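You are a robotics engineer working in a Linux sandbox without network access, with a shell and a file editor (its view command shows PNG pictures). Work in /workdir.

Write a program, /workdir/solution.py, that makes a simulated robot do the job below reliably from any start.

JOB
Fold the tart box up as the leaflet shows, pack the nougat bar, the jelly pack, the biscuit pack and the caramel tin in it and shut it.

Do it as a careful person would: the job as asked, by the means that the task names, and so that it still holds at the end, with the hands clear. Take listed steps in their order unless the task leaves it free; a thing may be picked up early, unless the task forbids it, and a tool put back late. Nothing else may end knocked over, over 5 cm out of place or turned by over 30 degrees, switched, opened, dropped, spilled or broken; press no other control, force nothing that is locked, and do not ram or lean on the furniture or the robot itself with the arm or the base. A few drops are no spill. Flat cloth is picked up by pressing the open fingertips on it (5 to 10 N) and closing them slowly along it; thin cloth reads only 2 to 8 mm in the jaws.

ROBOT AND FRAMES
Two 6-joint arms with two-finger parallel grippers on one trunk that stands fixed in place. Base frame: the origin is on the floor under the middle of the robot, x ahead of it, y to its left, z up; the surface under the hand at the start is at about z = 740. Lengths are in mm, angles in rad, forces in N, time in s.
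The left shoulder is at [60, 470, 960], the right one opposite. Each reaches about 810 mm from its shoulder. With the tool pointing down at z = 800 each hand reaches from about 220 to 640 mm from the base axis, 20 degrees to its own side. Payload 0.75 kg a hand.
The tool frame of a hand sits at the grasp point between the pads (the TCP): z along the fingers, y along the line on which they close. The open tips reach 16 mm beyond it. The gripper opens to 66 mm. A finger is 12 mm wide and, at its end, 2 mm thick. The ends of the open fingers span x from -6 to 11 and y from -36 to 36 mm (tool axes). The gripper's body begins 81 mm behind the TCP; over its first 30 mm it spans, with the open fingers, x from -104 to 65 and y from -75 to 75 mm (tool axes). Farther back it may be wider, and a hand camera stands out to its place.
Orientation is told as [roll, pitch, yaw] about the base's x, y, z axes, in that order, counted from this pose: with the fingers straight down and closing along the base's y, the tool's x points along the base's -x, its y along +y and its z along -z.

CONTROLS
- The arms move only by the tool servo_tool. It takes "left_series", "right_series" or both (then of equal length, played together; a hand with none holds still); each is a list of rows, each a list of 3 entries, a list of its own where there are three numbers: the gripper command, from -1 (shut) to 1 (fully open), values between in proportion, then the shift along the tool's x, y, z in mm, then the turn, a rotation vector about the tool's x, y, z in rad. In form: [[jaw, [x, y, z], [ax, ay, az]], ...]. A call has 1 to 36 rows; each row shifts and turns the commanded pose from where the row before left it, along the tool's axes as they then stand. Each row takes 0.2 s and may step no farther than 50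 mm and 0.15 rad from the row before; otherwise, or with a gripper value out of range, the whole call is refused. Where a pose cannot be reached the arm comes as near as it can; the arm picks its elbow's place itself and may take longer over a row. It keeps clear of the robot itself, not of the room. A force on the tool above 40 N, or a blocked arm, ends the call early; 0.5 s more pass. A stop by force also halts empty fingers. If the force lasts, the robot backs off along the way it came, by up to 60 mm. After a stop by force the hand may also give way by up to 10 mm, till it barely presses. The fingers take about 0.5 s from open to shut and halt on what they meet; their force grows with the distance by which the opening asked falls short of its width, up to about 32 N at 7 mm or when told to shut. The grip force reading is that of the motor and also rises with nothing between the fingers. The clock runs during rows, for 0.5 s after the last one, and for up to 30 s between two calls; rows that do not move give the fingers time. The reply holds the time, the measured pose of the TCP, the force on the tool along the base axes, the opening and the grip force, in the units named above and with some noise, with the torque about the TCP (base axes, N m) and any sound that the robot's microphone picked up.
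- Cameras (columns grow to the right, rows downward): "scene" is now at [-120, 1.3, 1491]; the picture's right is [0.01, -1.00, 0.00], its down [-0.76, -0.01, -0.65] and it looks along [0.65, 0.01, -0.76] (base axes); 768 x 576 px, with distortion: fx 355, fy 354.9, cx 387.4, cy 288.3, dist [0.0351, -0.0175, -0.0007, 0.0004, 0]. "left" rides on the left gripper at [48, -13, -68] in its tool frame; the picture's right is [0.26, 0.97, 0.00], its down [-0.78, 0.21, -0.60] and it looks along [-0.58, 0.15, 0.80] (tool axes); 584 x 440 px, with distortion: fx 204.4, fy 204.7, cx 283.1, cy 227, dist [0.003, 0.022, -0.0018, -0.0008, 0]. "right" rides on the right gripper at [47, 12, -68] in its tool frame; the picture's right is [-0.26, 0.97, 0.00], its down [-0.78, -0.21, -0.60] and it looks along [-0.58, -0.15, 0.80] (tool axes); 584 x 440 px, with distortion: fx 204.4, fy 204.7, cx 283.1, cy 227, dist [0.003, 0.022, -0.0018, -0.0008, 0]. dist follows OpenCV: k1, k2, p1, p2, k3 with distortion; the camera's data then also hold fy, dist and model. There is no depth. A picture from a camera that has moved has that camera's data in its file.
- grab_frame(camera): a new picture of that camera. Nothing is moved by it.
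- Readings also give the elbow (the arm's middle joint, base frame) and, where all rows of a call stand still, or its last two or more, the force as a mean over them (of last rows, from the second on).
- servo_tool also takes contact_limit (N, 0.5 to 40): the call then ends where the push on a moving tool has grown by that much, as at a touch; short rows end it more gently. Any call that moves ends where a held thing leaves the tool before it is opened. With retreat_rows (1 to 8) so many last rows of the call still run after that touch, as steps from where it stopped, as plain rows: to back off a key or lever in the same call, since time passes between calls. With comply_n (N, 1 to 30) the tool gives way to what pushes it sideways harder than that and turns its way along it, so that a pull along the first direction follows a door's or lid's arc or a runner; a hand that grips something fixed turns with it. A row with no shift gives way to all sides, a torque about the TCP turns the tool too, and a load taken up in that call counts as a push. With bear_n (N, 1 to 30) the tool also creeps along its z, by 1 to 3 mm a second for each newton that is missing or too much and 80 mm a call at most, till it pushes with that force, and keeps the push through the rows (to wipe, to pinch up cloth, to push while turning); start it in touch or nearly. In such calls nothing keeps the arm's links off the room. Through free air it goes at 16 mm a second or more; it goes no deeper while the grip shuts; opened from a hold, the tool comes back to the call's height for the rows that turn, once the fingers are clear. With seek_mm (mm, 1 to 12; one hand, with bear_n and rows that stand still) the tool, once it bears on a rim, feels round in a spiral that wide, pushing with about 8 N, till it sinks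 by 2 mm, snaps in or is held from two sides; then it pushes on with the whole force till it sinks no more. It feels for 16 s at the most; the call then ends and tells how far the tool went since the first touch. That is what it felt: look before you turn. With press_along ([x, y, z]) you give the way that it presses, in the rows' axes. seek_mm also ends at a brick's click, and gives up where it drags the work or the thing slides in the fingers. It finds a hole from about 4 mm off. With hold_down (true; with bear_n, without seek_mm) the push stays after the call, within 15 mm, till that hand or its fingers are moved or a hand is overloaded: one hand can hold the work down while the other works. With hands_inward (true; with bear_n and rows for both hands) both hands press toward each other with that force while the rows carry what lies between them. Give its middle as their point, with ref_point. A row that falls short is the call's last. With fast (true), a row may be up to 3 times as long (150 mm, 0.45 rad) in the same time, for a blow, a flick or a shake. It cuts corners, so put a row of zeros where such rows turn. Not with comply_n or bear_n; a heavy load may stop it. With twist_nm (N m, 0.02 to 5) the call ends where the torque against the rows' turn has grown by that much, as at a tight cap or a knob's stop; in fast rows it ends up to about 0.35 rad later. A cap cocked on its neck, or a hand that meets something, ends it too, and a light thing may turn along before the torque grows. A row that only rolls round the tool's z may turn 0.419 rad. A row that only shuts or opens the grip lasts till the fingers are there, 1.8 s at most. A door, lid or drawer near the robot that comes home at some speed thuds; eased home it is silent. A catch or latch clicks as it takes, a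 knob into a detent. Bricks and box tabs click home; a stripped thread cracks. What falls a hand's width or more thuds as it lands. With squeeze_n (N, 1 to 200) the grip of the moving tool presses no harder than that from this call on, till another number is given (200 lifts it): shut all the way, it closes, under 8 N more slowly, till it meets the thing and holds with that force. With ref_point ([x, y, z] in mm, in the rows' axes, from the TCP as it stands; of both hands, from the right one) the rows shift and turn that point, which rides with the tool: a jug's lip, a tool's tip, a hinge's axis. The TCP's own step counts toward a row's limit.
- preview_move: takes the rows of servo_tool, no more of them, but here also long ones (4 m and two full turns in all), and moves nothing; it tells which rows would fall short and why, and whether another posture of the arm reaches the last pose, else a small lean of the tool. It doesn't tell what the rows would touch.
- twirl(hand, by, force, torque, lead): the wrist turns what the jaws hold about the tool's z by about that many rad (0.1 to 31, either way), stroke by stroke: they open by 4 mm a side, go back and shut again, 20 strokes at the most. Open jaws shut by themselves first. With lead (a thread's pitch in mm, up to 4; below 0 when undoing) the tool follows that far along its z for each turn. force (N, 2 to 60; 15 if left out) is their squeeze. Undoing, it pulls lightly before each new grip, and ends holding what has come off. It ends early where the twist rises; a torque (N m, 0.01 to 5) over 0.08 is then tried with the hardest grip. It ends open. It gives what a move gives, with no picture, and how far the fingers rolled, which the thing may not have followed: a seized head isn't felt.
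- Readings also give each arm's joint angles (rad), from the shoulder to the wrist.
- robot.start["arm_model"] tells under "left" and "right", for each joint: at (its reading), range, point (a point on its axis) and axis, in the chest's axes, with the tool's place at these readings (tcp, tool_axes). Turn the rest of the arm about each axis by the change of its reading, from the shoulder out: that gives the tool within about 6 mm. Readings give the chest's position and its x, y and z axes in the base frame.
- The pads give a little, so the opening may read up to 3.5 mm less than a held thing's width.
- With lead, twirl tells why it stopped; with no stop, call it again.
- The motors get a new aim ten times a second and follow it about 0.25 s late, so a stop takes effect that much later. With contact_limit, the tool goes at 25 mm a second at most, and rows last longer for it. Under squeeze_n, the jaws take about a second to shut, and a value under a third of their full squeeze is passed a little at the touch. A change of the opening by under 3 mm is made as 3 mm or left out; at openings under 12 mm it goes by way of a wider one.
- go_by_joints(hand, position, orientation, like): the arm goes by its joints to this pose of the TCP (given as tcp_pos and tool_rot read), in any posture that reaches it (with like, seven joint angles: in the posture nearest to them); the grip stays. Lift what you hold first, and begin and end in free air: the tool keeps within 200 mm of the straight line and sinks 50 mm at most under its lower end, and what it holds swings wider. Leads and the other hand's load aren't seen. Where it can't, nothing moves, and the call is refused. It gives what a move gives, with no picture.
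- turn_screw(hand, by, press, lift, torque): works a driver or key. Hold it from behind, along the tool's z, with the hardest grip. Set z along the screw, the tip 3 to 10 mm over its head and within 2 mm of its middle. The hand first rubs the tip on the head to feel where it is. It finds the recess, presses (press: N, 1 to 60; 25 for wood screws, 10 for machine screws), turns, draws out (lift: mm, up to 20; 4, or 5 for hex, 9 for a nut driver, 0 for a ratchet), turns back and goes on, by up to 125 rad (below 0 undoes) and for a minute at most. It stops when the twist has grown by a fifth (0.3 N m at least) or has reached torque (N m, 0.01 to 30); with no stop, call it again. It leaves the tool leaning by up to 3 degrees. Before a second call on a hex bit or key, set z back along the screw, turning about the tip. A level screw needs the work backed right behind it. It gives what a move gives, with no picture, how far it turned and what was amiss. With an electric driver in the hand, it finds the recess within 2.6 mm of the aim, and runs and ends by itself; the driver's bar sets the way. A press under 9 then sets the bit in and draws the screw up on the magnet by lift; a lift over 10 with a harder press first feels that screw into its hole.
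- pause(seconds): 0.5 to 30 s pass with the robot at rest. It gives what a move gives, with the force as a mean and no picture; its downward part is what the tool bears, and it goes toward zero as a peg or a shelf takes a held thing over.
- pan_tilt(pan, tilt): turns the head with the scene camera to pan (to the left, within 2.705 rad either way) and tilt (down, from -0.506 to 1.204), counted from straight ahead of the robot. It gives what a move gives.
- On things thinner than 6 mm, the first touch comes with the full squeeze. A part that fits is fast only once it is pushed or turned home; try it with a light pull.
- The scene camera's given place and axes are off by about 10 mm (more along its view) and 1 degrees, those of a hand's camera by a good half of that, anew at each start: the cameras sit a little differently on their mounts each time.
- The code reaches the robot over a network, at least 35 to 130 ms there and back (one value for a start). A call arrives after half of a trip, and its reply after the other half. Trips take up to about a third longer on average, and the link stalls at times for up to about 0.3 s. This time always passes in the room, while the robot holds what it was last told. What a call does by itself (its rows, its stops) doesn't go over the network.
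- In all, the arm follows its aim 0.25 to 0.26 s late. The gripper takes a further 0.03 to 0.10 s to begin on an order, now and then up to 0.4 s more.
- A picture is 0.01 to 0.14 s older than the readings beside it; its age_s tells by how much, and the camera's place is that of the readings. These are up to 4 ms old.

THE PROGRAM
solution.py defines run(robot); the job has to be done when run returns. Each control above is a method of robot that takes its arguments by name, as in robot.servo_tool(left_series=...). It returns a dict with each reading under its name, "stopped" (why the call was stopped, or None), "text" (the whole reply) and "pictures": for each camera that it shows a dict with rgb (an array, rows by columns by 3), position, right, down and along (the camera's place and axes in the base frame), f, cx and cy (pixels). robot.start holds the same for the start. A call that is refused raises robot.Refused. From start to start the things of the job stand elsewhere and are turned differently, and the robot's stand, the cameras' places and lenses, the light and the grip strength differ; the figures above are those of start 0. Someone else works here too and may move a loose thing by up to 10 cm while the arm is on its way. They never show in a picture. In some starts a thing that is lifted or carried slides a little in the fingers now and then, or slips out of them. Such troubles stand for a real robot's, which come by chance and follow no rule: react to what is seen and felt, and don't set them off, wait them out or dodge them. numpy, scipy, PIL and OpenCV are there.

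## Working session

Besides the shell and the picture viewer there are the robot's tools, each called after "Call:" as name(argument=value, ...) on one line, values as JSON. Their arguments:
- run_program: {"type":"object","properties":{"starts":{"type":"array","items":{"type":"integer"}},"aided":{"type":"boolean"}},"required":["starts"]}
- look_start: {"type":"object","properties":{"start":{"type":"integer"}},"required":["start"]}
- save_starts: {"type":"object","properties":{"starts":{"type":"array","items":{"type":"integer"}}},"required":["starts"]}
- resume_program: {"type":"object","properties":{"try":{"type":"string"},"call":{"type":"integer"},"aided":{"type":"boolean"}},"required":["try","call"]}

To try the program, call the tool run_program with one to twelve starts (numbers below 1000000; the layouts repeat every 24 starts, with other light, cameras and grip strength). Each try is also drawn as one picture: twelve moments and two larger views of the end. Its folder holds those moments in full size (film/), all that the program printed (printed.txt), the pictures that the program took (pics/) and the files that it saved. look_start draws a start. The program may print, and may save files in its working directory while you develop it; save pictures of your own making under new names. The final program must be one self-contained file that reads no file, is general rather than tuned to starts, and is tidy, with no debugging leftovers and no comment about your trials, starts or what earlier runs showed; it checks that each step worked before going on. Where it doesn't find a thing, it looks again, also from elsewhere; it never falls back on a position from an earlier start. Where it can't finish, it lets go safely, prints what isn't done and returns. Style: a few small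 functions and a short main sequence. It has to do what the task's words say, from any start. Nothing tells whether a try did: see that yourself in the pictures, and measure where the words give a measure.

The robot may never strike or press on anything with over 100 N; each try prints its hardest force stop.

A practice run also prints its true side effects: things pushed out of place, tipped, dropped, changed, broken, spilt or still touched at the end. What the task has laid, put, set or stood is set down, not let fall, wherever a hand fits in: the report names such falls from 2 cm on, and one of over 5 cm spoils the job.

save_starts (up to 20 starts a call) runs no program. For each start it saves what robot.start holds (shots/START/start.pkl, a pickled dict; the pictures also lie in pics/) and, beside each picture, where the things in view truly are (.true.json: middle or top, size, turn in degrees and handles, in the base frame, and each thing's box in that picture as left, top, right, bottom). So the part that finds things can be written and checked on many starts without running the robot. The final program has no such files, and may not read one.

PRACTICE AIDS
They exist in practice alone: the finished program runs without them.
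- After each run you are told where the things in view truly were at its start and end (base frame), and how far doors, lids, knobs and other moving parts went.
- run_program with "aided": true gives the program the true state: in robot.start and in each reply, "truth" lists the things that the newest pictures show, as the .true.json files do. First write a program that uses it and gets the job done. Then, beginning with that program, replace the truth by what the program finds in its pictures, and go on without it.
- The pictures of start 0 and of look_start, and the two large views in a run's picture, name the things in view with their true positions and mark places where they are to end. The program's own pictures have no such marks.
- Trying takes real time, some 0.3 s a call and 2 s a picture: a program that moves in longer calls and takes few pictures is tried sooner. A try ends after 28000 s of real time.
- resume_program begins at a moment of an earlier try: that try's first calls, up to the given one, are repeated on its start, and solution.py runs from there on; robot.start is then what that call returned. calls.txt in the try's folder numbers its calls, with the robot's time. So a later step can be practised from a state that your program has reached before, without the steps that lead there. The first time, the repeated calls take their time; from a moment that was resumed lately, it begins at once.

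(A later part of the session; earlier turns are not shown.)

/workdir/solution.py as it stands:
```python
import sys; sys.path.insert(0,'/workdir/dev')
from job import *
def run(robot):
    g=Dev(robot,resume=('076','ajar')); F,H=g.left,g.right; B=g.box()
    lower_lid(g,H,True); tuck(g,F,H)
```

Call:
resume_program(try="076_start21", call=285, aided=true)

```text
start 21: the program ran to its end; ended at 726 s after 30 calls; force stops 0; side effects: none; picture: runs/080_start21/film.png
truly, at the start (base frame, mm): tart box middle [459.0, 6.0, 741.0], turned -170.0 degrees; nougat bar middle [436.0, 375.0, 749.0], turned -77.0 degrees; tart box inside top [459.0, 4.0, 743.0], turned -170.0 degrees; jelly pack middle [598.0, 345.0, 749.0], turned -168.0 degrees; biscuit pack middle [491.0, -494.0, 749.0], turned -168.0 degrees; caramel tin middle [323.0, -387.0, 749.0], turned 152.0 degrees; tart box right back ear middle [368.0, -128.0, 741.0], turned to 0.0 degrees (shut 90.0, open 0.0); tart box right front ear middle [328.0, 102.0, 741.0], turned to -0.0 degrees (shut 90.0, open 0.0); tart box right side middle [348.0, -13.0, 741.0], turned to 0.0 degrees (shut 90.0, open 0.0); tart box wall top middle [434.0, 150.0, 741.0], turned to -0.0 degrees (shut 90.0, open 0.0); tart box inner wall middle [429.0, 178.0, 741.0], turned to 0.0 degrees (shut 90.0, open 0.0); tart box front wall middle [439.0, 121.0, 741.0], turned to -0.0 degrees (shut 90.0, open 0.0); tart box right lid wing middle [398.0, -241.0, 741.0], turned to 0.0 degrees (shut 90.0, open 0.0); tart box back wall middle [479.0, -110.0, 741.0], turned to -0.0 degrees (shut 90.0, open 0.0); tart box lid middle [498.0, -220.0, 741.0], turned to 0.0 degrees (shut 90.0, open 0.0); tart box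 left front ear middle [549.0, 141.0, 741.0], turned to -0.0 degrees (shut 90.0, open 0.0)
truly, at the end (base frame, mm): tart box middle [433.0, 77.0, 742.0], turned -178.0 degrees; nougat bar middle [436.0, 375.0, 749.0], turned -77.0 degrees; tart box inside top [433.0, 76.0, 743.0], turned -178.0 degrees; jelly pack middle [598.0, 345.0, 749.0], turned -168.0 degrees; biscuit pack middle [491.0, -494.0, 749.0], turned -168.0 degrees; caramel tin middle [323.0, -387.0, 749.0], turned 152.0 degrees; tart box wall top middle [429.0, 166.0, 793.0], turned to 89.2 degrees (shut 90.0, open 0.0); tart box inner wall middle [429.0, 162.0, 767.0], turned to 90.0 degrees (shut 90.0, open 0.0); tart box front wall middle [429.0, 169.0, 767.0], turned to 89.4 degrees (shut 90.0, open 0.0); tart box lid flap middle [430.0, 157.0, 766.0], turned to 85.8 degrees (shut 90.0, open 0.0); tart box lid middle [433.0, 70.0, 790.0], turned to 94.0 degrees (shut 90.0, open 0.0); tart box right front ear middle [372.0, 163.0, 767.0], turned to 89.6 degrees (shut 90.0, open 0.0); tart box back wall middle [437.0, -15.0, 767.0], turned to 87.7 degrees (shut 90.0, open 0.0); tart box right back ear middle [379.0, -14.0, 767.0], turned to 89.5 degrees (shut 90.0, open 0.0); tart box left back ear middle [494.0, -9.0, 767.0], turned to 89.5 degrees (shut 90.0, open 0.0); tart box left lid wing middle [511.0, 76.0, 770.0], turned to 102.9 degrees (shut 90.0, open 0.0)
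truly, parts that move: tart box right back ear turns from 90 (shut) to 0 (open) degrees: 0 at the start, 0 to 89.8 on the way, 89.5 at the end; tart box right front ear turns from 90 (shut) to 0 (open) degrees: -0 at the start, -0 to 89.6 on the way, 89.6 at the end; tart box right side turns from 90 (shut) to 0 (open) degrees: 0 at the start, 0 to 89.2 on the way, 89.2 at the end; tart box wall top turns from 90 (shut) to 0 (open) degrees: -0 at the start, -0 to 89.2 on the way, 89.2 at the end; tart box inner wall turns from 90 (shut) to 0 (open) degrees: 0 at the start, 0 to 90.1 on the way, 90 at the end; tart box front wall turns from 90 (shut) to 0 (open) degrees: -0 at the start, -0 to 89.5 on the way, 89.4 at the end; tart box right lid wing turns from 90 (shut) to 0 (open) degrees: 0 at the start, 0 to 98.1 on the way, 98.1 at the end; tart box back wall turns from 90 (shut) to 0 (open) degrees: -0 at the start, -0 to 90.5 on the way, 87.7 at the end
  !! 285 ['taken']
[288] low 90.5 63.1 73.3 103.0 98.1 [433.0, 70.0, 742.0] 0
[288]  r [ 2.8 -1.2 99.9] e [ 2.8 -0.3 -3.9] 0.6 F [ 9 10  2] w 0.0 box 433,70,742 -178 t0 bw=90 fw=89 iw=90 lbe~88 lfe~90 llw=103 ls=91 l=63 lf=73 rbe~87 rfe~90 rlw=98 rs=89 wt=89
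[290] open 87.3 69.3 73.3 103.0 98.1 [433.0, 70.0, 741.0] 0
[290]  r [ 5.3 74.4 52.9] e [ 5.3 -1.6 -3.1] 1.0 F [-8 -6 -1] w 66.0 box 433,70,741 -178 t0 bw=87 fw=89 iw=90 lbe=90 lfe~90 llw=103 ls~91 l=69 lf=73 rbe=89 rfe~90 rlw=98 rs~89 wt=89
[292] straddle 89.8 62.7 73.3 103.0 98.1 [433.0, 70.0, 742.0] 0
[292]  r [ 1.8 73.3 56.9] e [ 1.8 -0.2 -0.9] 0.4 F [ 2  2 -2] w 60.1 box 433,70,742 -178 t0 bw=90 fw=90 iw=90 lbe=90 lfe~90 llw=103 ls~91 l=63 lf=73 rbe=90 rfe~90 rlw=98 rs~89 wt=89
[294] F away 90.2 61.0 73.3 103.0 98.1 [433.0, 71.0, 741.0] 0
[296] on 90.0 61.7 73.3 103.0 98.1 [434.0, 72.0, 741.0] 0
[298] folded 88.8 68.2 101.1 103.0 98.1 [435.0, 69.0, 742.0] 0
36.7 1.3
[300] down 18 88.9 73.2 103.8 103.0 98.1 [435.0, 69.0, 742.0] 0
[302] down 13 88.9 78.4 105.4 103.0 98.1 [434.0, 68.0, 742.0] 0
[304] down 10.5 88.9 80.8 105.4 103.0 98.1 [434.0, 68.0, 742.0] 0
[306] let go 87.8 81.0 93.3 103.0 98.1 [433.0, 77.0, 741.0] 0
[308] shut 87.7 94.5 85.3 103.0 98.1 [433.0, 77.0, 741.0] 0
[311] F off 87.7 94.0 85.8 102.9 98.1 [433.0, 77.0, 742.0] 0
[313] H off 87.7 94.0 85.8 102.9 98.1~ [433.0, 77.0, 742.0] 0
[315] later 87.7 94.0 85.8 102.9 98.1~ [433.0, 77.0, 742.0] 0
```

```bash
cd /workdir; rm -f view/a.png; ls runs/080_start21/pics | grep png | tr '\n' ' '; python3 - <<'E'
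import cv2,glob,numpy as np,os
fs=sorted(glob.glob('runs/080_start21/pics/*scene.png'),key=lambda f:int(os.path.basename(f).split('_')[0]))
pick=[fs[i] for i in (-11,-9,-6,-1)]
ims=[cv2.resize(cv2.imread(f)[130:340,240:520],None,fx=2.2,fy=2.2,interpolation=cv2.INTER_CUBIC) for f in pick]
cv2.imwrite('view/a.png',np.vstack([np.hstack(ims[:2]),np.hstack(ims[2:])]))
E
```

```text
340_scene.png 343_scene.png 345_scene.png 347_scene.png 349_scene.png 351_scene.png 353_scene.png 355_scene.png 357_scene.png 359_scene.png 361_scene.png 363_scene.png 366_scene.png 368_scene.png 370_scene.png 
```

View /workdir/view/a.png

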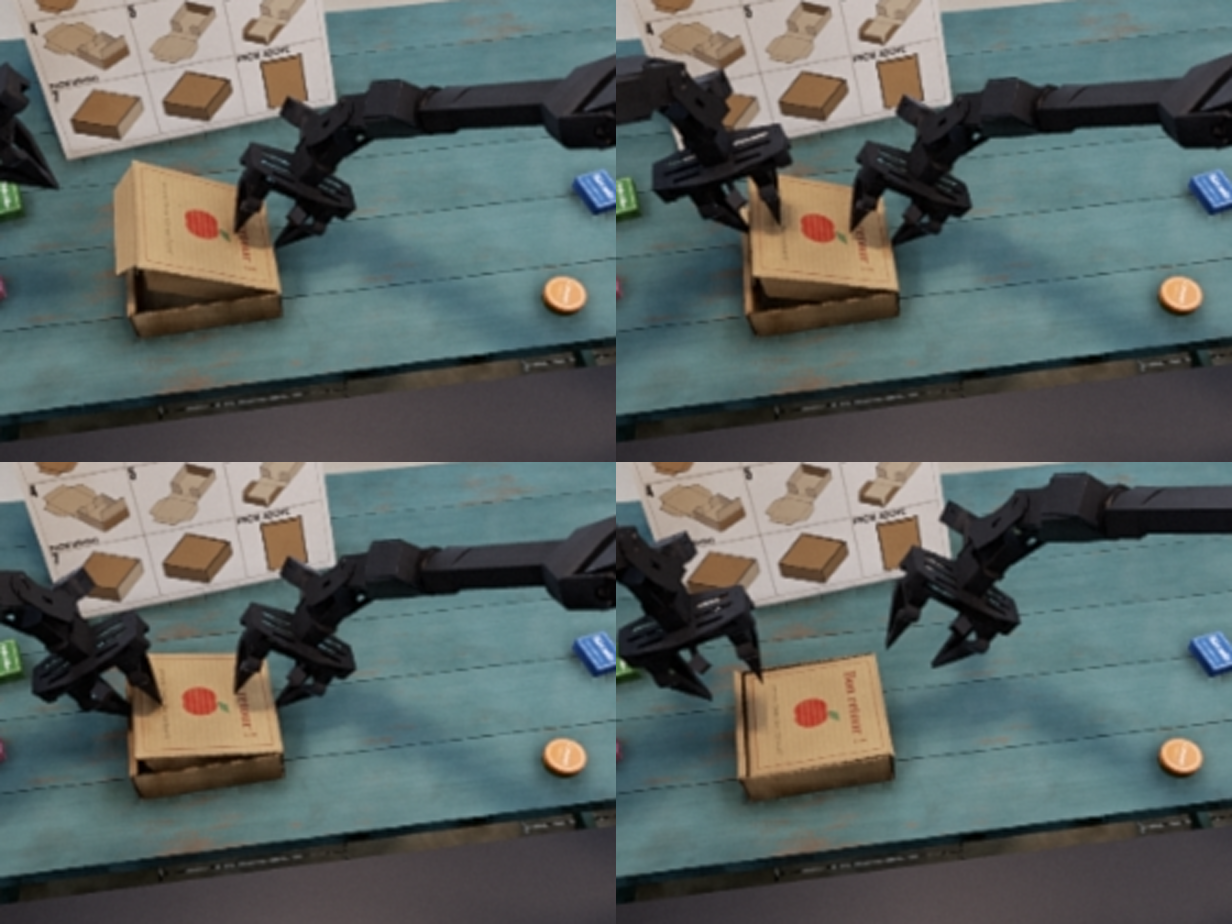

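```bash
cd /workdir; cat dev/lib.py dev/vis.py dev/bundle.py; python3 - <<'E'
import pickle,numpy as np
np.set_printoptions(precision=3,suppress=True,linewidth=200)
X=pickle.load(open('dev/calib.pkl','rb'))
for k,v in X.items(): print(k,v[0] if isinstance(v,tuple) else v)
E
grep -l "fitarm\|calib" runs/*/solution.py | head -30 | tr '\n' ' '
```

```text
import numpy as np, cv2, pickle
from scipy.spatial.transform import Rotation as Rot
np.set_printoptions(precision=1,suppress=True,linewidth=200)
R0=np.diag([-1.,1,-1])
Z=np.array([0,0,1.])
def V(*a): return np.array(a,float)
def unit(v): v=np.asarray(v,float); return v/np.linalg.norm(v)
def rot(rpy): return Rot.from_euler('xyz',rpy).as_matrix()@R0
def rpy(R): return Rot.from_matrix(R@R0).as_euler('xyz')
def turn(axis,a): return Rot.from_rotvec(unit(axis)*a).as_matrix()
def frame(z,y):
    z=unit(z); y=np.asarray(y,float); y=unit(y-z*(y@z)); return np.column_stack([np.cross(y,z),y,z])
SH={'left':V(60,470,960),'right':V(60,-470,960)}
class Rig:
    def __init__(s,robot):
        s.robot=robot; s.last=robot.start; s.cmd={}; s.jaw={}; s.n=0; s.log=[]
        for h in('left','right'):
            s.cmd[h]=s.pose(h); s.jaw[h]=float(np.clip(s.last[h+'_grip_width']/33-1,-1,1))
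    def pose(s,h): return V(*s.last[h+'_tcp_pos']),rot(s.last[h+'_tool_rot'])
    def rows(s,h,way,step=30,ang=0.12):
        p,R=s.cmd[h]; out=[]; jaw=s.jaw[h]
        for w in way:
            q,Q=np.asarray(w[0],float),w[1]
            if len(w)>2: jaw=w[2]
            rv=Rot.from_matrix(R.T@Q).as_rotvec()
            n=int(max(1,np.ceil(np.linalg.norm(q-p)/step-1e-6),np.ceil(np.linalg.norm(rv)/ang-1e-6)))
            d=(q-p)/n
            for i in range(n):
                out.append([jaw,(R.T@d).tolist(),(rv/n).tolist()]); R=R@Rot.from_rotvec(rv/n).as_matrix()
            p,R=q,Q
        return out,(p,R),jaw
    def go(s,h,*way,step=30,ang=0.12,**kw):
        rows,end,jaw=s.rows(h,way,step,ang)
        for i in range(0,len(rows),36):
            r=s.robot.servo_tool(**{h+'_series':rows[i:i+36]},**kw); s.n+=1; s.last=r
            ex=[l for l in r['text'].split('\n') if not l.startswith(('time_s','left_','right_','chest','head pan')) and 'joints allow' not in l]
            if ex or r['stopped']: print('  !!',s.n,r['stopped'],ex)
            if r['stopped']: break
        s.cmd[h]=end; s.jaw[h]=jaw
        return r
    def show(s,h,tag=''):
        p,R=s.pose(h); q,Q=s.cmd[h]; r=s.last
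        print(f'[{s.n}] {tag} {h} p',p,'p-cmd',p-q,'drot',np.degrees(Rot.from_matrix(R@Q.T).as_rotvec()),'F',V(*r[h+'_wrist_force']),'w',r[h+'_grip_width'],r[h+'_grasp_force'])
    def pic(s,cam):
        r=s.robot.grab_frame(camera=cam); s.n+=1
        s.truth={t['name']:t for t in r.get('truth',[])}
        return r['pictures'][cam]
    def angles(s,tag=''):
        t={t['name']:t for t in s.last.get('truth',[])}
        b=t.get('tart box')
        print(f'[{s.n}] {tag}',(b['centre'],b['yaw'],b['tilt']) if b else None,{k[9:]:v['now'] for k,v in t.items() if 'now' in v and abs(v['now'])>0.5})
def lean(h,p,tilt,roll=0.):
    """tool leaning outward from its shoulder"""
    d=np.asarray(p,float)-SH[h]; d[2]=0; d=unit(d)
    R=frame(d*np.sin(tilt)-Z*np.cos(tilt),np.cross(Z,d))
    return R@turn(Z,roll)
def KD(c): return np.array([[c['f'],0,c['cx']],[0,c.get('fy',c['f']),c['cy']],[0,0,1]]),np.array(c['dist'],float)
def CR(c): return np.column_stack([c['right'],c['down'],c['along']]).astype(float)
def project(c,P):
    K,D=KD(c); X=(np.asarray(P,float).reshape(-1,3)-np.asarray(c['position']))@CR(c)
    x=X[:,0]/X[:,2]; y=X[:,1]/X[:,2]; r2=x*x+y*y; k=1+D[0]*r2+D[1]*r2*r2
    u=K[0,0]*(x*k+2*D[2]*x*y+D[3]*(r2+2*x*x))+K[0,2]; v=K[1,1]*(y*k+D[2]*(r2+2*y*y)+2*D[3]*x*y)+K[1,2]
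    u[(X[:,2]<1)|(r2>6)]=-1e4
    return np.column_stack([u,v])
def rays(c,uv):
    K,D=KD(c); n=cv2.undistortPoints(np.asarray(uv,float).reshape(-1,1,2),K,D).reshape(-1,2)
    return np.column_stack([n,np.ones(len(n))])@CR(c).T
def onplane(c,uv,z):
    d=rays(c,uv); p=np.asarray(c['position'],float); return p+d*((z-p[2])/d[:,2])[:,None]
def ortho(c,x0,x1,y0,y1,z,s=1.):
    xs=np.arange(x1,x0,-s); ys=np.arange(y1,y0,-s); X,Y=np.meshgrid(xs,ys,indexing='ij')
    uv=project(c,np.stack([X,Y,np.full_like(X,z,dtype=float)],-1)).reshape(*X.shape,2).astype(np.float32)
    return cv2.remap(c['rgb'],uv[...,0],uv[...,1],cv2.INTER_CUBIC)
def loadpic(path):
    import json
    c=json.load(open(path.replace('.png','.json'))); c={k:(np.array(v) if isinstance(v,list) else v) for k,v in c.items()}
    c['rgb']=cv2.imread(path)[...,::-1].copy(); return c
IDX=[0,1,3,4,5,6]
def rodr(a,t):
    K=np.array([[0,-a[2],a[1]],[a[2],0,-a[0]],[-a[1],a[0],0]]); return np.eye(3)+np.sin(t)*K+(1-np.cos(t))*K@K
class Kin:
    def __init__(s,start,h):
        m=start['arm_model'][h]; c=V(*start['chest position'])
        s.q0=np.array(m['at'])[IDX]; s.pt=np.array(m['point'])[IDX]+c; s.ax=np.array([unit(a) for a in np.array(m['axis'])[IDX]])
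        s.lim=np.array(m['range'])[IDX]; s.p0=V(*m['tcp'])+c; s.R0=Rot.from_matrix(np.array(m['tool_axes']).T).as_matrix()
    def fk(s,q,full=False):
        R=np.eye(3); t=np.zeros(3); P=[];A=[]
        for a,p,d in zip(s.ax,s.pt,q-s.q0):
            P.append(R@p+t); A.append(R@a); Q=rodr(a,d); t=t+R@(p-Q@p); R=R@Q
        p=R@s.p0+t; R=R@s.R0
        if not full: return p,R
        P=np.array(P);A=np.array(A)
        return p,R,np.vstack([np.cross(A,p-P).T,A.T]),P
    def ik(s,p,R,q):
        q=np.array(q,float); W=V(1,1,1,200,200,200)
        for i in range(60):
            a,A,J,_=s.fk(q,True); e=np.r_[p-a,Rot.from_matrix(R@A.T).as_rotvec()]*W
            if np.abs(e).max()<0.01: break
            J=J*W[:,None]; d=np.linalg.solve(J.T@J+4*np.eye(6),J.T@e); q=np.clip(q+d*min(1,0.3/np.abs(d).max()),*s.lim.T)
        return q,np.linalg.norm(e)
def joints(r,h): return np.array(r[h+'_joint angles'])[IDX]
class Box:
    def __init__(s,c,yaw): s.c=V(c[0],c[1],740); s.R=turn(Z,np.radians(yaw))
    def p(s,x,y,z): return s.c+s.R@V(x,y,z)
    def d(s,x,y,z): return s.R@V(x,y,z)
    def inv(s,p): return s.R.T@(p-s.c)
def tip(p,R,off=(0,0,16)): return (np.asarray(p,float)-R@V(*off),R)
import sys; sys.path.insert(0,'/workdir/dev')
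from lib import *
from scipy.ndimage import map_coordinates, gaussian_filter
from scipy.optimize import least_squares
T=2.7
HALF=[(0,-199.7),(27,-199.7),(27,-202.7),(60,-202.7),(60,-199.7),(82,-199.7),(82,-149.5),(86.5,-149.5),(86.5,-147),(125,-147),(136.5,-130),(136.5,-88.2),(138,-88.2),(138,88.2),
 (136.5,88.2),(136.5,128),(125,146),(86.5,146),(82,146),(100,152),(115,170),(125,195),(125,293),(82,308),(82,315.8),(78,315.8),(66,357.6),(0,357.6)]
def outline(half=HALF): return np.array(half[:-1]+[(-x,y) for x,y in half[::-1][:-1]],float)
def samples(poly,step=6,minlen=14):
    P=[];N=[];I=[]
    for i,(a,b) in enumerate(zip(poly,np.roll(poly,-1,0))):
        L=np.linalg.norm(b-a)
        if L<minlen: continue
        t=(b-a)/L
        for s in np.linspace(3,L-3,max(2,int(L/step))): P.append(a+t*s); N.append((t[1],-t[0])); I.append(i)
    return np.array(P),np.array(N),np.array(I)
def feat(rgb):
    im=cv2.GaussianBlur(rgb.astype(np.float32),(0,0),0.7)
    return im[...,0]-im[...,2], im.sum(2)/3
def moved(c,x):
    R=Rot.from_rotvec(x[3:]).as_matrix(); d=dict(c); d['position']=c['position']+x[:3]
    for k in('right','down','along'): d[k]=R@c[k]
    return d
def fitflat(c,B,poly=None,ranges=(30,14,6,3)):
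    P,N,I=samples(outline() if poly is None else poly); f,g=feat(c['rgb']); x=np.zeros(6); H,W=f.shape
    Nw=np.c_[N,0*N[:,0]]@B.R.T
    for rg in ranges:
        cc=moved(c,x); Pw=B.c+np.c_[P,0*P[:,0]]@B.R.T
        Pw[:,2]+=np.where(((cc['position']-Pw)*Nw).sum(1)>0,T*0.5,T)
        u=project(cc,Pw); t=project(cc,Pw+np.cross(Z,Nw))-u; n=np.c_[t[:,1],-t[:,0]]; n/=np.linalg.norm(n,axis=1)[:,None]+1e-9
        n*=np.sign(((project(cc,Pw+Nw)-u)*n).sum(1))[:,None]
        s=np.arange(-rg-3,rg+3.01,0.5); S=u[:,None]+s[None,:,None]*n[:,None]
        F=map_coordinates(f,[S[...,1],S[...,0]],order=1,cval=np.nan); 
        a=F[:,:-12];b=F[:,12:]; gr=F[:,4:-8]-F[:,8:-4]
        ok=(a>25)&(b<-8); sc=np.where(ok,gr,-1); sc[np.isnan(sc)]=-1; j=sc.argmax(1); good=sc.max(1)>15
        ii=np.arange(len(j)); jm=np.clip(j,1,gr.shape[1]-2); y0,y1,y2=gr[ii,jm-1],gr[ii,jm],gr[ii,jm+1]
        off=s[6:-6][jm]+np.clip(np.nan_to_num(0.25*(y0-y2)/(y0-2*y1+y2-1e-9)),-.25,.25); tgt=u+off[:,None]*n
        if good.sum()<25: return None
        fun=lambda x: np.r_[((project(moved(c,x),Pw[good])-tgt[good])*n[good]).sum(1),x[:3]/30,x[3:]/0.1]
        r=least_squares(fun,x,loss='cauchy',f_scale=max(0.5,rg/8),x_scale=[1,1,1,.005,.005,.005]); x=r.x
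    cc=moved(c,x); res=r.fun[:-6]
    cov=np.linalg.inv(r.jac.T@r.jac)*0.25
    back=np.array([B.inv(onplane(cc,[t],z)[0]) for t,z in zip(tgt[good],Pw[good][:,2])])[:,:2]
    return dict(x=x,c=cc,res=res,n=good.sum(),cov=cov,back=back,I=I[good],d=((back-P[good])*N[good]).sum(1),P=P[good])
def truebox(truth):
    Tn={t['name']:t for t in truth}; M={'tart box':(0,0),'tart box back wall':(0,117.3),'tart box front wall':(0,-117.3),'tart box inner wall':(0,-174.6),'tart box lid':(0,229.2),'tart box lid flap':(0,336.7),'tart box wall top':(0,-146.2),
      'tart box left back ear':(-112,116.7),'tart box right back ear':(112,116.7),'tart box left front ear':(-112.1,-117.5),'tart box right front ear':(112.1,-117.5),'tart box left lid wing':(-101.9,232.7),'tart box right lid wing':(101.9,232.7),'tart box left side':(-112.2,0),'tart box right side':(112.2,0)}
    a=np.array([M[k] for k in M if k in Tn]); b=np.array([Tn[k]['centre'][:2] for k in M if k in Tn]); a0=a-a.mean(0); b0=b-b.mean(0)
    yaw=np.arctan2((a0[:,0]*b0[:,1]-a0[:,1]*b0[:,0]).sum(),(a0*b0).sum()); R=turn(Z,yaw)[:2,:2]
    return Box(b.mean(0)-R@a.mean(0),np.degrees(yaw))
from vis import *
from scipy.optimize import least_squares
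def mountof(c,pose):
    p,R=pose; return R.T@(c['position']-p),R.T@CR(c)
def camat(c,p,R): d=dict(c); d['position']=p; d['right'],d['down'],d['along']=R.T; return d
def edges(f,cc,Pw,Tw,Nw,rg,hi=25,lo=-8):
    u=project(cc,Pw); t=project(cc,Pw+Tw)-u; n=np.c_[t[:,1],-t[:,0]]; n/=np.linalg.norm(n,axis=1)[:,None]+1e-9
    n*=np.sign(((project(cc,Pw+Nw)-u)*n).sum(1))[:,None]
    s=np.arange(-rg-3,rg+3.01,0.5); S=u[:,None]+s[None,:,None]*n[:,None]
    F=map_coordinates(f,[S[...,1],S[...,0]],order=1,cval=np.nan)
    gr=F[:,4:-8]-F[:,8:-4]; sc=np.where((F[:,:-12]>hi)&(F[:,12:]<lo),gr,-1); sc[np.isnan(sc)]=-1; j=sc.argmax(1); good=sc.max(1)>15
    ii=np.arange(len(j)); jm=np.clip(j,1,gr.shape[1]-2); y0,y1,y2=gr[ii,jm-1],gr[ii,jm],gr[ii,jm+1]
    off=s[6:-6][jm]+np.clip(np.nan_to_num(0.25*(y0-y2)/(y0-2*y1+y2-1e-9)),-.25,.25)
    return good,(u+off[:,None]*n)[good],n[good]
def fitarm(k,L,B,poly,zface=0.5,x=None,ranges=(40,25,12,6,3,3),seg=None):
    P,N,I=samples(poly); Nw=np.c_[N,0*N[:,0]]@B.R.T; P0=B.c+np.c_[P,0*P[:,0]]@B.R.T
    if seg is not None: P0=P0+Nw*seg[I][:,None]
    m=[mountof(l['pic'],l['pose']) for l in L]; mp=np.mean([a for a,b in m],0); mR=Rot.from_matrix([b for a,b in m]).mean().as_matrix()
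    def cam(l,x):
        p,R=k.fk(l['qb']+x[:6]); p0,R0_=k.fk(l['qb']); p=p+l['pose'][0]-p0
        return camat(l['pic'],p+R@(mp+x[6:9]),R@Rot.from_rotvec(x[9:12]).as_matrix()@mR)
    sd=np.r_[.02,.02,.02,.05,.05,.05,4,4,4,.008,.008,.008]; x=np.zeros(12) if x is None else x
    fs=[feat(l['pic']['rgb'])[0] for l in L]
    for rg in ranges:
        M=[]
        for l,f in zip(L,fs):
            cc=cam(l,x); Pw=P0.copy(); face=((cc['position']-Pw)*Nw).sum(1)>0; Pw[:,2]+=np.where(face,T*zface,T)
            good,t,n=edges(f,cc,Pw,np.cross(Z,Nw),Nw,rg); M.append((l,Pw[good],t,n,I[good],Nw[good],face[good]))
        fun=lambda x: np.concatenate([((project(cam(l,x),Pw)-t)*n).sum(1) for l,Pw,t,n,*_ in M])
        w=1
        for it in range(3):
            r=fun(x); J=np.column_stack([(fun(x+np.eye(12)[i]*sd[i]*1e-3)-r)/1e-3 for i in range(12)])
            w=1/(1+(r/max(0.7,rg/5))**2)/9
            x=x-sd*np.linalg.solve((J.T*w)@J+np.eye(12),(J.T*w)@r+x/sd)
    back=[]
    for l,Pw,t,n,I_,Nn,face in M:
        if len(t)==0: continue
        cc=cam(l,x); d=rays(cc,t); Q=cc['position']+d*((Pw[:,2]-cc['position'][2])/d[:,2])[:,None]
        v=cc['position']-Pw; back.append(np.c_[I_,((Q-Pw)*Nn).sum(1),face,(v*Nn).sum(1)/v[:,2],np.linalg.norm(v,axis=1)])
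    per=[np.median(np.abs(((project(cam(l,x),Pw)-t)*n).sum(1))) if len(t) else 0 for l,Pw,t,n,*_ in M]
    return x,fun(x),np.vstack(back),np.sqrt(np.diag(np.linalg.inv((J.T*w)@J+np.eye(12))))*sd,(mp,mR),per
if __name__=='__main__':
    poly=outline(); seg=np.zeros(len(poly)); X={}
    for it in range(2):
        allb=[]
        for s in (8,21,4):
            D=pickle.load(open(f'runs/009_start{s}/log.pkl','rb')); B=truebox(D['start']['truth'])
            for h in SH:
                k=Kin(D['start'],h); L=[l for l in D['log'] if l['h']==h and 'pic' in l and 'qb' in l]
                x,r,b,sd,m,per=fitarm(k,L,B,poly,x=X.get((s,h),(None,))[0],seg=seg,**(dict(ranges=(4,3)) if it else {})); X[s,h]=(x,m); allb.append(b)
                print(s,h,len(r),'med %.2f'%np.median(abs(r)),'off',np.degrees(x[:6]),'mount',x[6:9],np.degrees(x[9:]),'sd',sd[6:9],np.array(per))
        b=np.vstack(allb); b=b[b[:,4]<330]; n=len(poly)
        for i in range(n//2+1):
            m=(b[:,0]==i)|(b[:,0]==n-1-i)
            if m.sum()>5:
                d=np.median(b[m,1]); seg[i]+=d
                if i!=n-1-i: seg[n-1-i]+=d
                if it: print(poly[i],poly[i+1],m.sum(),'%.2f'%seg[i],end='; ')
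        for lo,hi in ((-3,-1),(-1,-.4),(-.4,0),(0,.4),(.4,1),(1,3)):
            m=(b[:,3]>lo)&(b[:,3]<hi); print(lo,hi,m.sum(),'%.2f'%np.median(b[m,1]),end=' | ')
        print()
    pickle.dump(X,open('dev/calib.pkl','wb'))
(8, 'left') [ 0.003 -0.018  0.025  0.028 -0.066 -0.012  3.459 -1.646 -3.823 -0.002  0.003  0.   ]
(8, 'right') [ 0.011 -0.004  0.001 -0.018 -0.004 -0.044  1.539  6.719  7.568  0.006  0.002 -0.002]
(21, 'left') [-0.002 -0.    -0.003  0.005  0.009 -0.02  -4.138 -3.373  1.353  0.001  0.003  0.001]
(21, 'right') [ 0.004  0.008 -0.003 -0.025  0.004  0.036  4.492  2.713 -0.845  0.002 -0.008  0.001]
(4, 'left') [-0.017  0.004 -0.007  0.035  0.027  0.002 -1.327  1.337 -1.164  0.006  0.001 -0.   ]
(4, 'right') [ 0.016  0.007  0.001 -0.065 -0.011  0.025 -2.046 -1.848 -4.647  0.01  -0.001  0.001]
runs/011_start21/solution.py runs/012_start21/solution.py runs/013_start21/solution.py runs/014_start21/solution.py runs/015_start21/solution.py runs/016_start21/solution.py 
```

```bash
cd /workdir; ls; wc -l dev/*.py solution.py; cat dev/core.py
```

```text
dev
pics
runs
shots
solution.py
start0
view
   62 dev/bundle.py
  129 dev/core.py
   42 dev/dbg.py
   13 dev/dry.py
   16 dev/fing.py
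   40 dev/fing2.py
   20 dev/fric.py
   29 dev/fric2.py
   32 dev/geo.py
  306 dev/job.py
  107 dev/lib.py
   19 dev/mont.py
  115 dev/mot.py
   22 dev/pnp.py
   39 dev/pnp2.py
   18 dev/sheet.py
   38 dev/st.py
   14 dev/stiff.py
   17 dev/t1.py
   23 dev/t2.py
    9 dev/t3.py
   10 dev/t4.py
   50 dev/vis.py
    5 solution.py
 1175 total
import re, numpy as np, cv2
from scipy.spatial.transform import Rotation as Rot
UP=np.array([0,0,1.]); TABLE=740.
TIP=np.array([3.9,0,15.5])
MOVING=[0,1,3,4,5,6]
STIFF=np.array([150,265,230,40,110,40.])
def vec(*a): return np.array(a,float)
def unit(v): return np.asarray(v,float)/np.linalg.norm(v)
def turn(axis,deg): return Rot.from_rotvec(unit(axis)*np.radians(deg)).as_matrix()
def rotvec(R): return Rot.from_matrix(R).as_rotvec()
def spin(v): return Rot.from_rotvec(v).as_matrix()
def cos(d): return np.cos(np.radians(d))
def sin(d): return np.sin(np.radians(d))
def attitude(along,across,housing):
    """Tool axes: fingers along one way, closing across another, camera housing towards the third."""
    z=unit(along); y=unit(across-z*(across@z)); x=np.cross(y,z)
    return np.column_stack([x,y,z]) if x@housing<0 else np.column_stack([-x,-y,z])
class Failed(Exception): pass
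class Arm:
    def __init__(s,rig,name,start):
        s.rig,s.name=rig,name; m=start['arm_model'][name]; chest=vec(*start['chest position'])
        s.q0=np.array(m['at'])[MOVING]; s.points=np.array(m['point'])[MOVING]+chest
        s.axes=np.array([unit(a) for a in np.array(m['axis'])[MOVING]]); s.limits=np.array(m['range'])[MOVING]
        s.p0=vec(*m['tcp'])+chest; s.R0=Rot.from_matrix(np.array(m['tool_axes']).T).as_matrix(); s.shoulder=s.points[1]
        s.offset=np.zeros(6); s.heading=np.zeros(6); s.load=np.zeros(6)
        s.read(start); s.sync(); s.opening=s.width
    def chain(s,q):
        R,t,P,A=np.eye(3),np.zeros(3),[],[]
        for a,p,Q in zip(s.axes,s.points,spin(s.axes*(q-s.q0)[:,None])):
            P.append(R@p+t); A.append(R@a); t=t+R@(p-Q@p); R=R@Q
        p=R@s.p0+t; P=np.array(P); A=np.array(A)
        return p,R@s.R0,np.vstack([np.cross(A,p-P).T,A.T]),P
    def read(s,r):
        n=s.name; s.reading=vec(*r[n+'_tcp_pos']),Rot.from_euler('xyz',r[n+'_tool_rot']).as_matrix()@np.diag([-1.,1,-1])
        q=np.array(r[n+'_joint angles'])[MOVING]; p,R,J,_=s.chain(q); w=vec(10,10,10,2500,2500,2500); J=J*w[:,None]
        s.q=q+np.linalg.solve(J.T@J+np.eye(6)*2000**2,J.T@(np.r_[s.reading[0]-p,rotvec(s.reading[1]@R.T)]*w))
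        s.force=vec(*r[n+'_wrist_force']); s.width=r[n+'_grip_width']; s.grip=r[n+'_grasp_force']
    def sync(s,unsure=False): s.command=s.reading; s.aim=s.q.copy(); s.load=np.zeros(6); s.unsure=unsure
    def fk(s,q):
        p,R,_,_=s.chain(q+s.offset); return p+R@TIP,R
    def ik(s,p,R,q):
        q=q+s.offset; p=p-R@TIP; w=vec(1,1,1,200,200,200)
        for _ in range(80):
            a,A,J,_=s.chain(q); e=np.r_[p-a,rotvec(R@A.T)]*w
            if abs(e).max()<0.02: break
            J=J*w[:,None]; d=np.linalg.solve(J.T@J+4*np.eye(6),J.T@e); q=np.clip(q+d*min(1,0.3/abs(d).max()),*(s.limits.T+s.offset+[[.02],[-.02]]))
        return q-s.offset,np.linalg.norm(e)
    def posture(s,p,R):
        """Joint angles for a pose, elbow up and wrist bent downward; None where out of reach."""
        d=p-R[:,2]*215-s.shoulder; waist=-np.arctan2(d[1],d[0]); best=None
        for roll in (0,-2.2,2.2):
            q,e=s.ik(p,R,vec(waist,0.5,1.3,0,1.1,roll))
            if e<1: return q
        return None
    @property
    def pose(s): return s.fk(s.q)
    @property
    def goal(s): return s.fk(s.aim)
    def lead(s,q,load):
        """How far the joints' command has to lie beyond q, for friction, sag and a wrench at the tips."""
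        p,R,J,P=s.chain(q); lever=lambda j,at:-np.cross(J[3:,j],at-P[j])[2]/500
        a,b,c,e,f=lever(1,P[2]),lever(1,P[4]),lever(1,p),lever(2,P[4]),lever(2,p)
        sag=vec(-.6,-16.6+6.2*a+23.4*b+2.2*c,11.5-33.4*e+6.3*f,1.6+23*lever(3,p),3+8*lever(4,p),-2)
        friction=vec(2.7,10.5+4.4*(a+b+c),np.clip(15-6.7*(e+f),5,10),3.3,3.9,3.4)
        wrench=np.r_[load[:3],load[3:]+np.cross(R@TIP,load[:3])]
        return (friction*s.heading*getattr(s,'fs',1)-sag+J.T@wrench/STIFF)/1000
    def line(s,ways,step=30,angle=6):
        """Joint path through waypoints (position, axes, opening, wrench); what is left out stays."""
        (p,R),q,w,load=s.goal,s.aim,s.opening,s.load; path=[]
        for way in ways:
            P,Q,W,L=[old if new is None else new for old,new in zip((p,R,w,load),(*way,None,None,None))]
            L=np.r_[L,np.zeros(6-len(L))]; r=rotvec(R.T@Q)
            n=int(max(1,np.ceil(max(np.linalg.norm(P-p)/step,np.degrees(np.linalg.norm(r))/angle,np.linalg.norm((L-load)[:3])/5)-1e-3)))
            for t in np.arange(1,n+1)/n:
                q,miss=s.ik(p+(P-p)*t,R@spin(r*t),q)
                if miss>3: raise Failed(f'the {s.name} hand cannot reach {np.round(p+(P-p)*t)} {np.round(q,2)}')
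                path.append((q,W,load+(L-load)*t))
            p,R,w,load=P,Q,W,L
        return path
    def swing(s,p,R,opening=None):
        """Joint-space path through free air."""
        q=s.posture(p,R)
        if q is None: raise Failed(f'the {s.name} hand cannot reach {np.round(p)}')
        n=int(np.ceil(max(1e-3,*abs(q-s.aim)/vec(.07,.07,.08,.12,.12,.13))))
        return [(s.aim+(q-s.aim)*i/n,s.opening if opening is None else opening,np.zeros(6)) for i in range(1,n+1)]
    def rows(s,path):
        """Rows for servo_tool, each with the number of the path's step that it belongs to."""
        rows=[]; p,R=s.command; rest=s.q.copy()
        for k,(q,opening,load) in enumerate(path):
            moves=abs(q-rest)>0.002; s.heading=np.where(moves,np.sign(q-rest),s.heading); rest=np.where(moves,q,rest)
            P,Q,_,_=s.chain(q+s.lead(q,load)); r=rotvec(R.T@Q)
            n=int(max(1,np.ceil(np.linalg.norm(P-p)/49),np.ceil(np.linalg.norm(r)/0.148)))
            for _ in range(n):
                rows.append((k,[float(np.clip(opening/33-1,-1,1)),(R.T@(P-p)/n).tolist(),(r/n).tolist()])); R=R@spin(r/n)
            p,R=P,Q; s.aim,s.opening,s.load=q,opening,load
        s.command=p,R; return rows
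    def resync(s):
        """After a stop the commanded pose is known only roughly; a move by joints sets it anew."""
        p,R,_,_=s.chain(s.aim+s.lead(s.aim,s.load))
        s.rig.take(s.rig.robot.go_by_joints(hand=s.name,position=p.tolist(),orientation=Rot.from_matrix(R@np.diag([-1.,1,-1])).as_euler('xyz').tolist()))
        s.command=p,R; s.unsure=False
    def go(s,*ways,step=30,angle=6,**options): return s.rig.play({s:s.line(ways,step,angle)},**options)
    def fly(s,p,R,opening=None):
        if getattr(s,'unsure',0): s.resync()
        return s.rig.play({s:s.swing(p,R,opening)})
class Rig:
    def __init__(s,robot):
        s.robot=robot; s.left=Arm(s,'left',robot.start); s.right=Arm(s,'right',robot.start); s.arms=s.left,s.right; s.heard=''
    def take(s,reply):
        if 'left_tcp_pos' in reply:
            for a in s.arms: a.read(reply)
        return reply
    def play(s,paths,**options):
        rows={a:a.rows(p) for a,p in paths.items()}; n=max(map(len,rows.values()))
        for r in rows.values(): r+=[(r[-1][0],[r[-1][1][0],[0,0,0],[0,0,0]])]*(n-len(r))
        for i in range(0,n,36):
            reply=s.take(s.robot.servo_tool(**{a.name+'_series':[row for _,row in r[i:i+36]] for a,r in rows.items()},**options))
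            if reply['stopped'] or 'out of reach' in reply['text']:
                for a in rows: a.sync(True)
                if 'left the tool' not in reply['text']: raise Failed(reply['stopped'] or 'a pose was out of reach')
                done=i+int(re.search(r'in row (\d+)',reply['text'])[1])-1
                return s.play({a:paths[a][r[done][0]:] for a,r in rows.items()},**options)
        return reply
    def picture(s,camera): return s.take(s.robot.grab_frame(camera=camera))['pictures'][camera]
class Frame:
    def __init__(s,centre,yaw): s.centre=vec(centre[0],centre[1],TABLE); s.yaw=yaw; s.R=turn(UP,yaw)
    def at(s,x,y,z): return s.centre+s.R@vec(x,y,z)
    def way(s,x,y,z): return s.R@vec(x,y,z)
    def local(s,p): return (p-s.centre)@s.R
```

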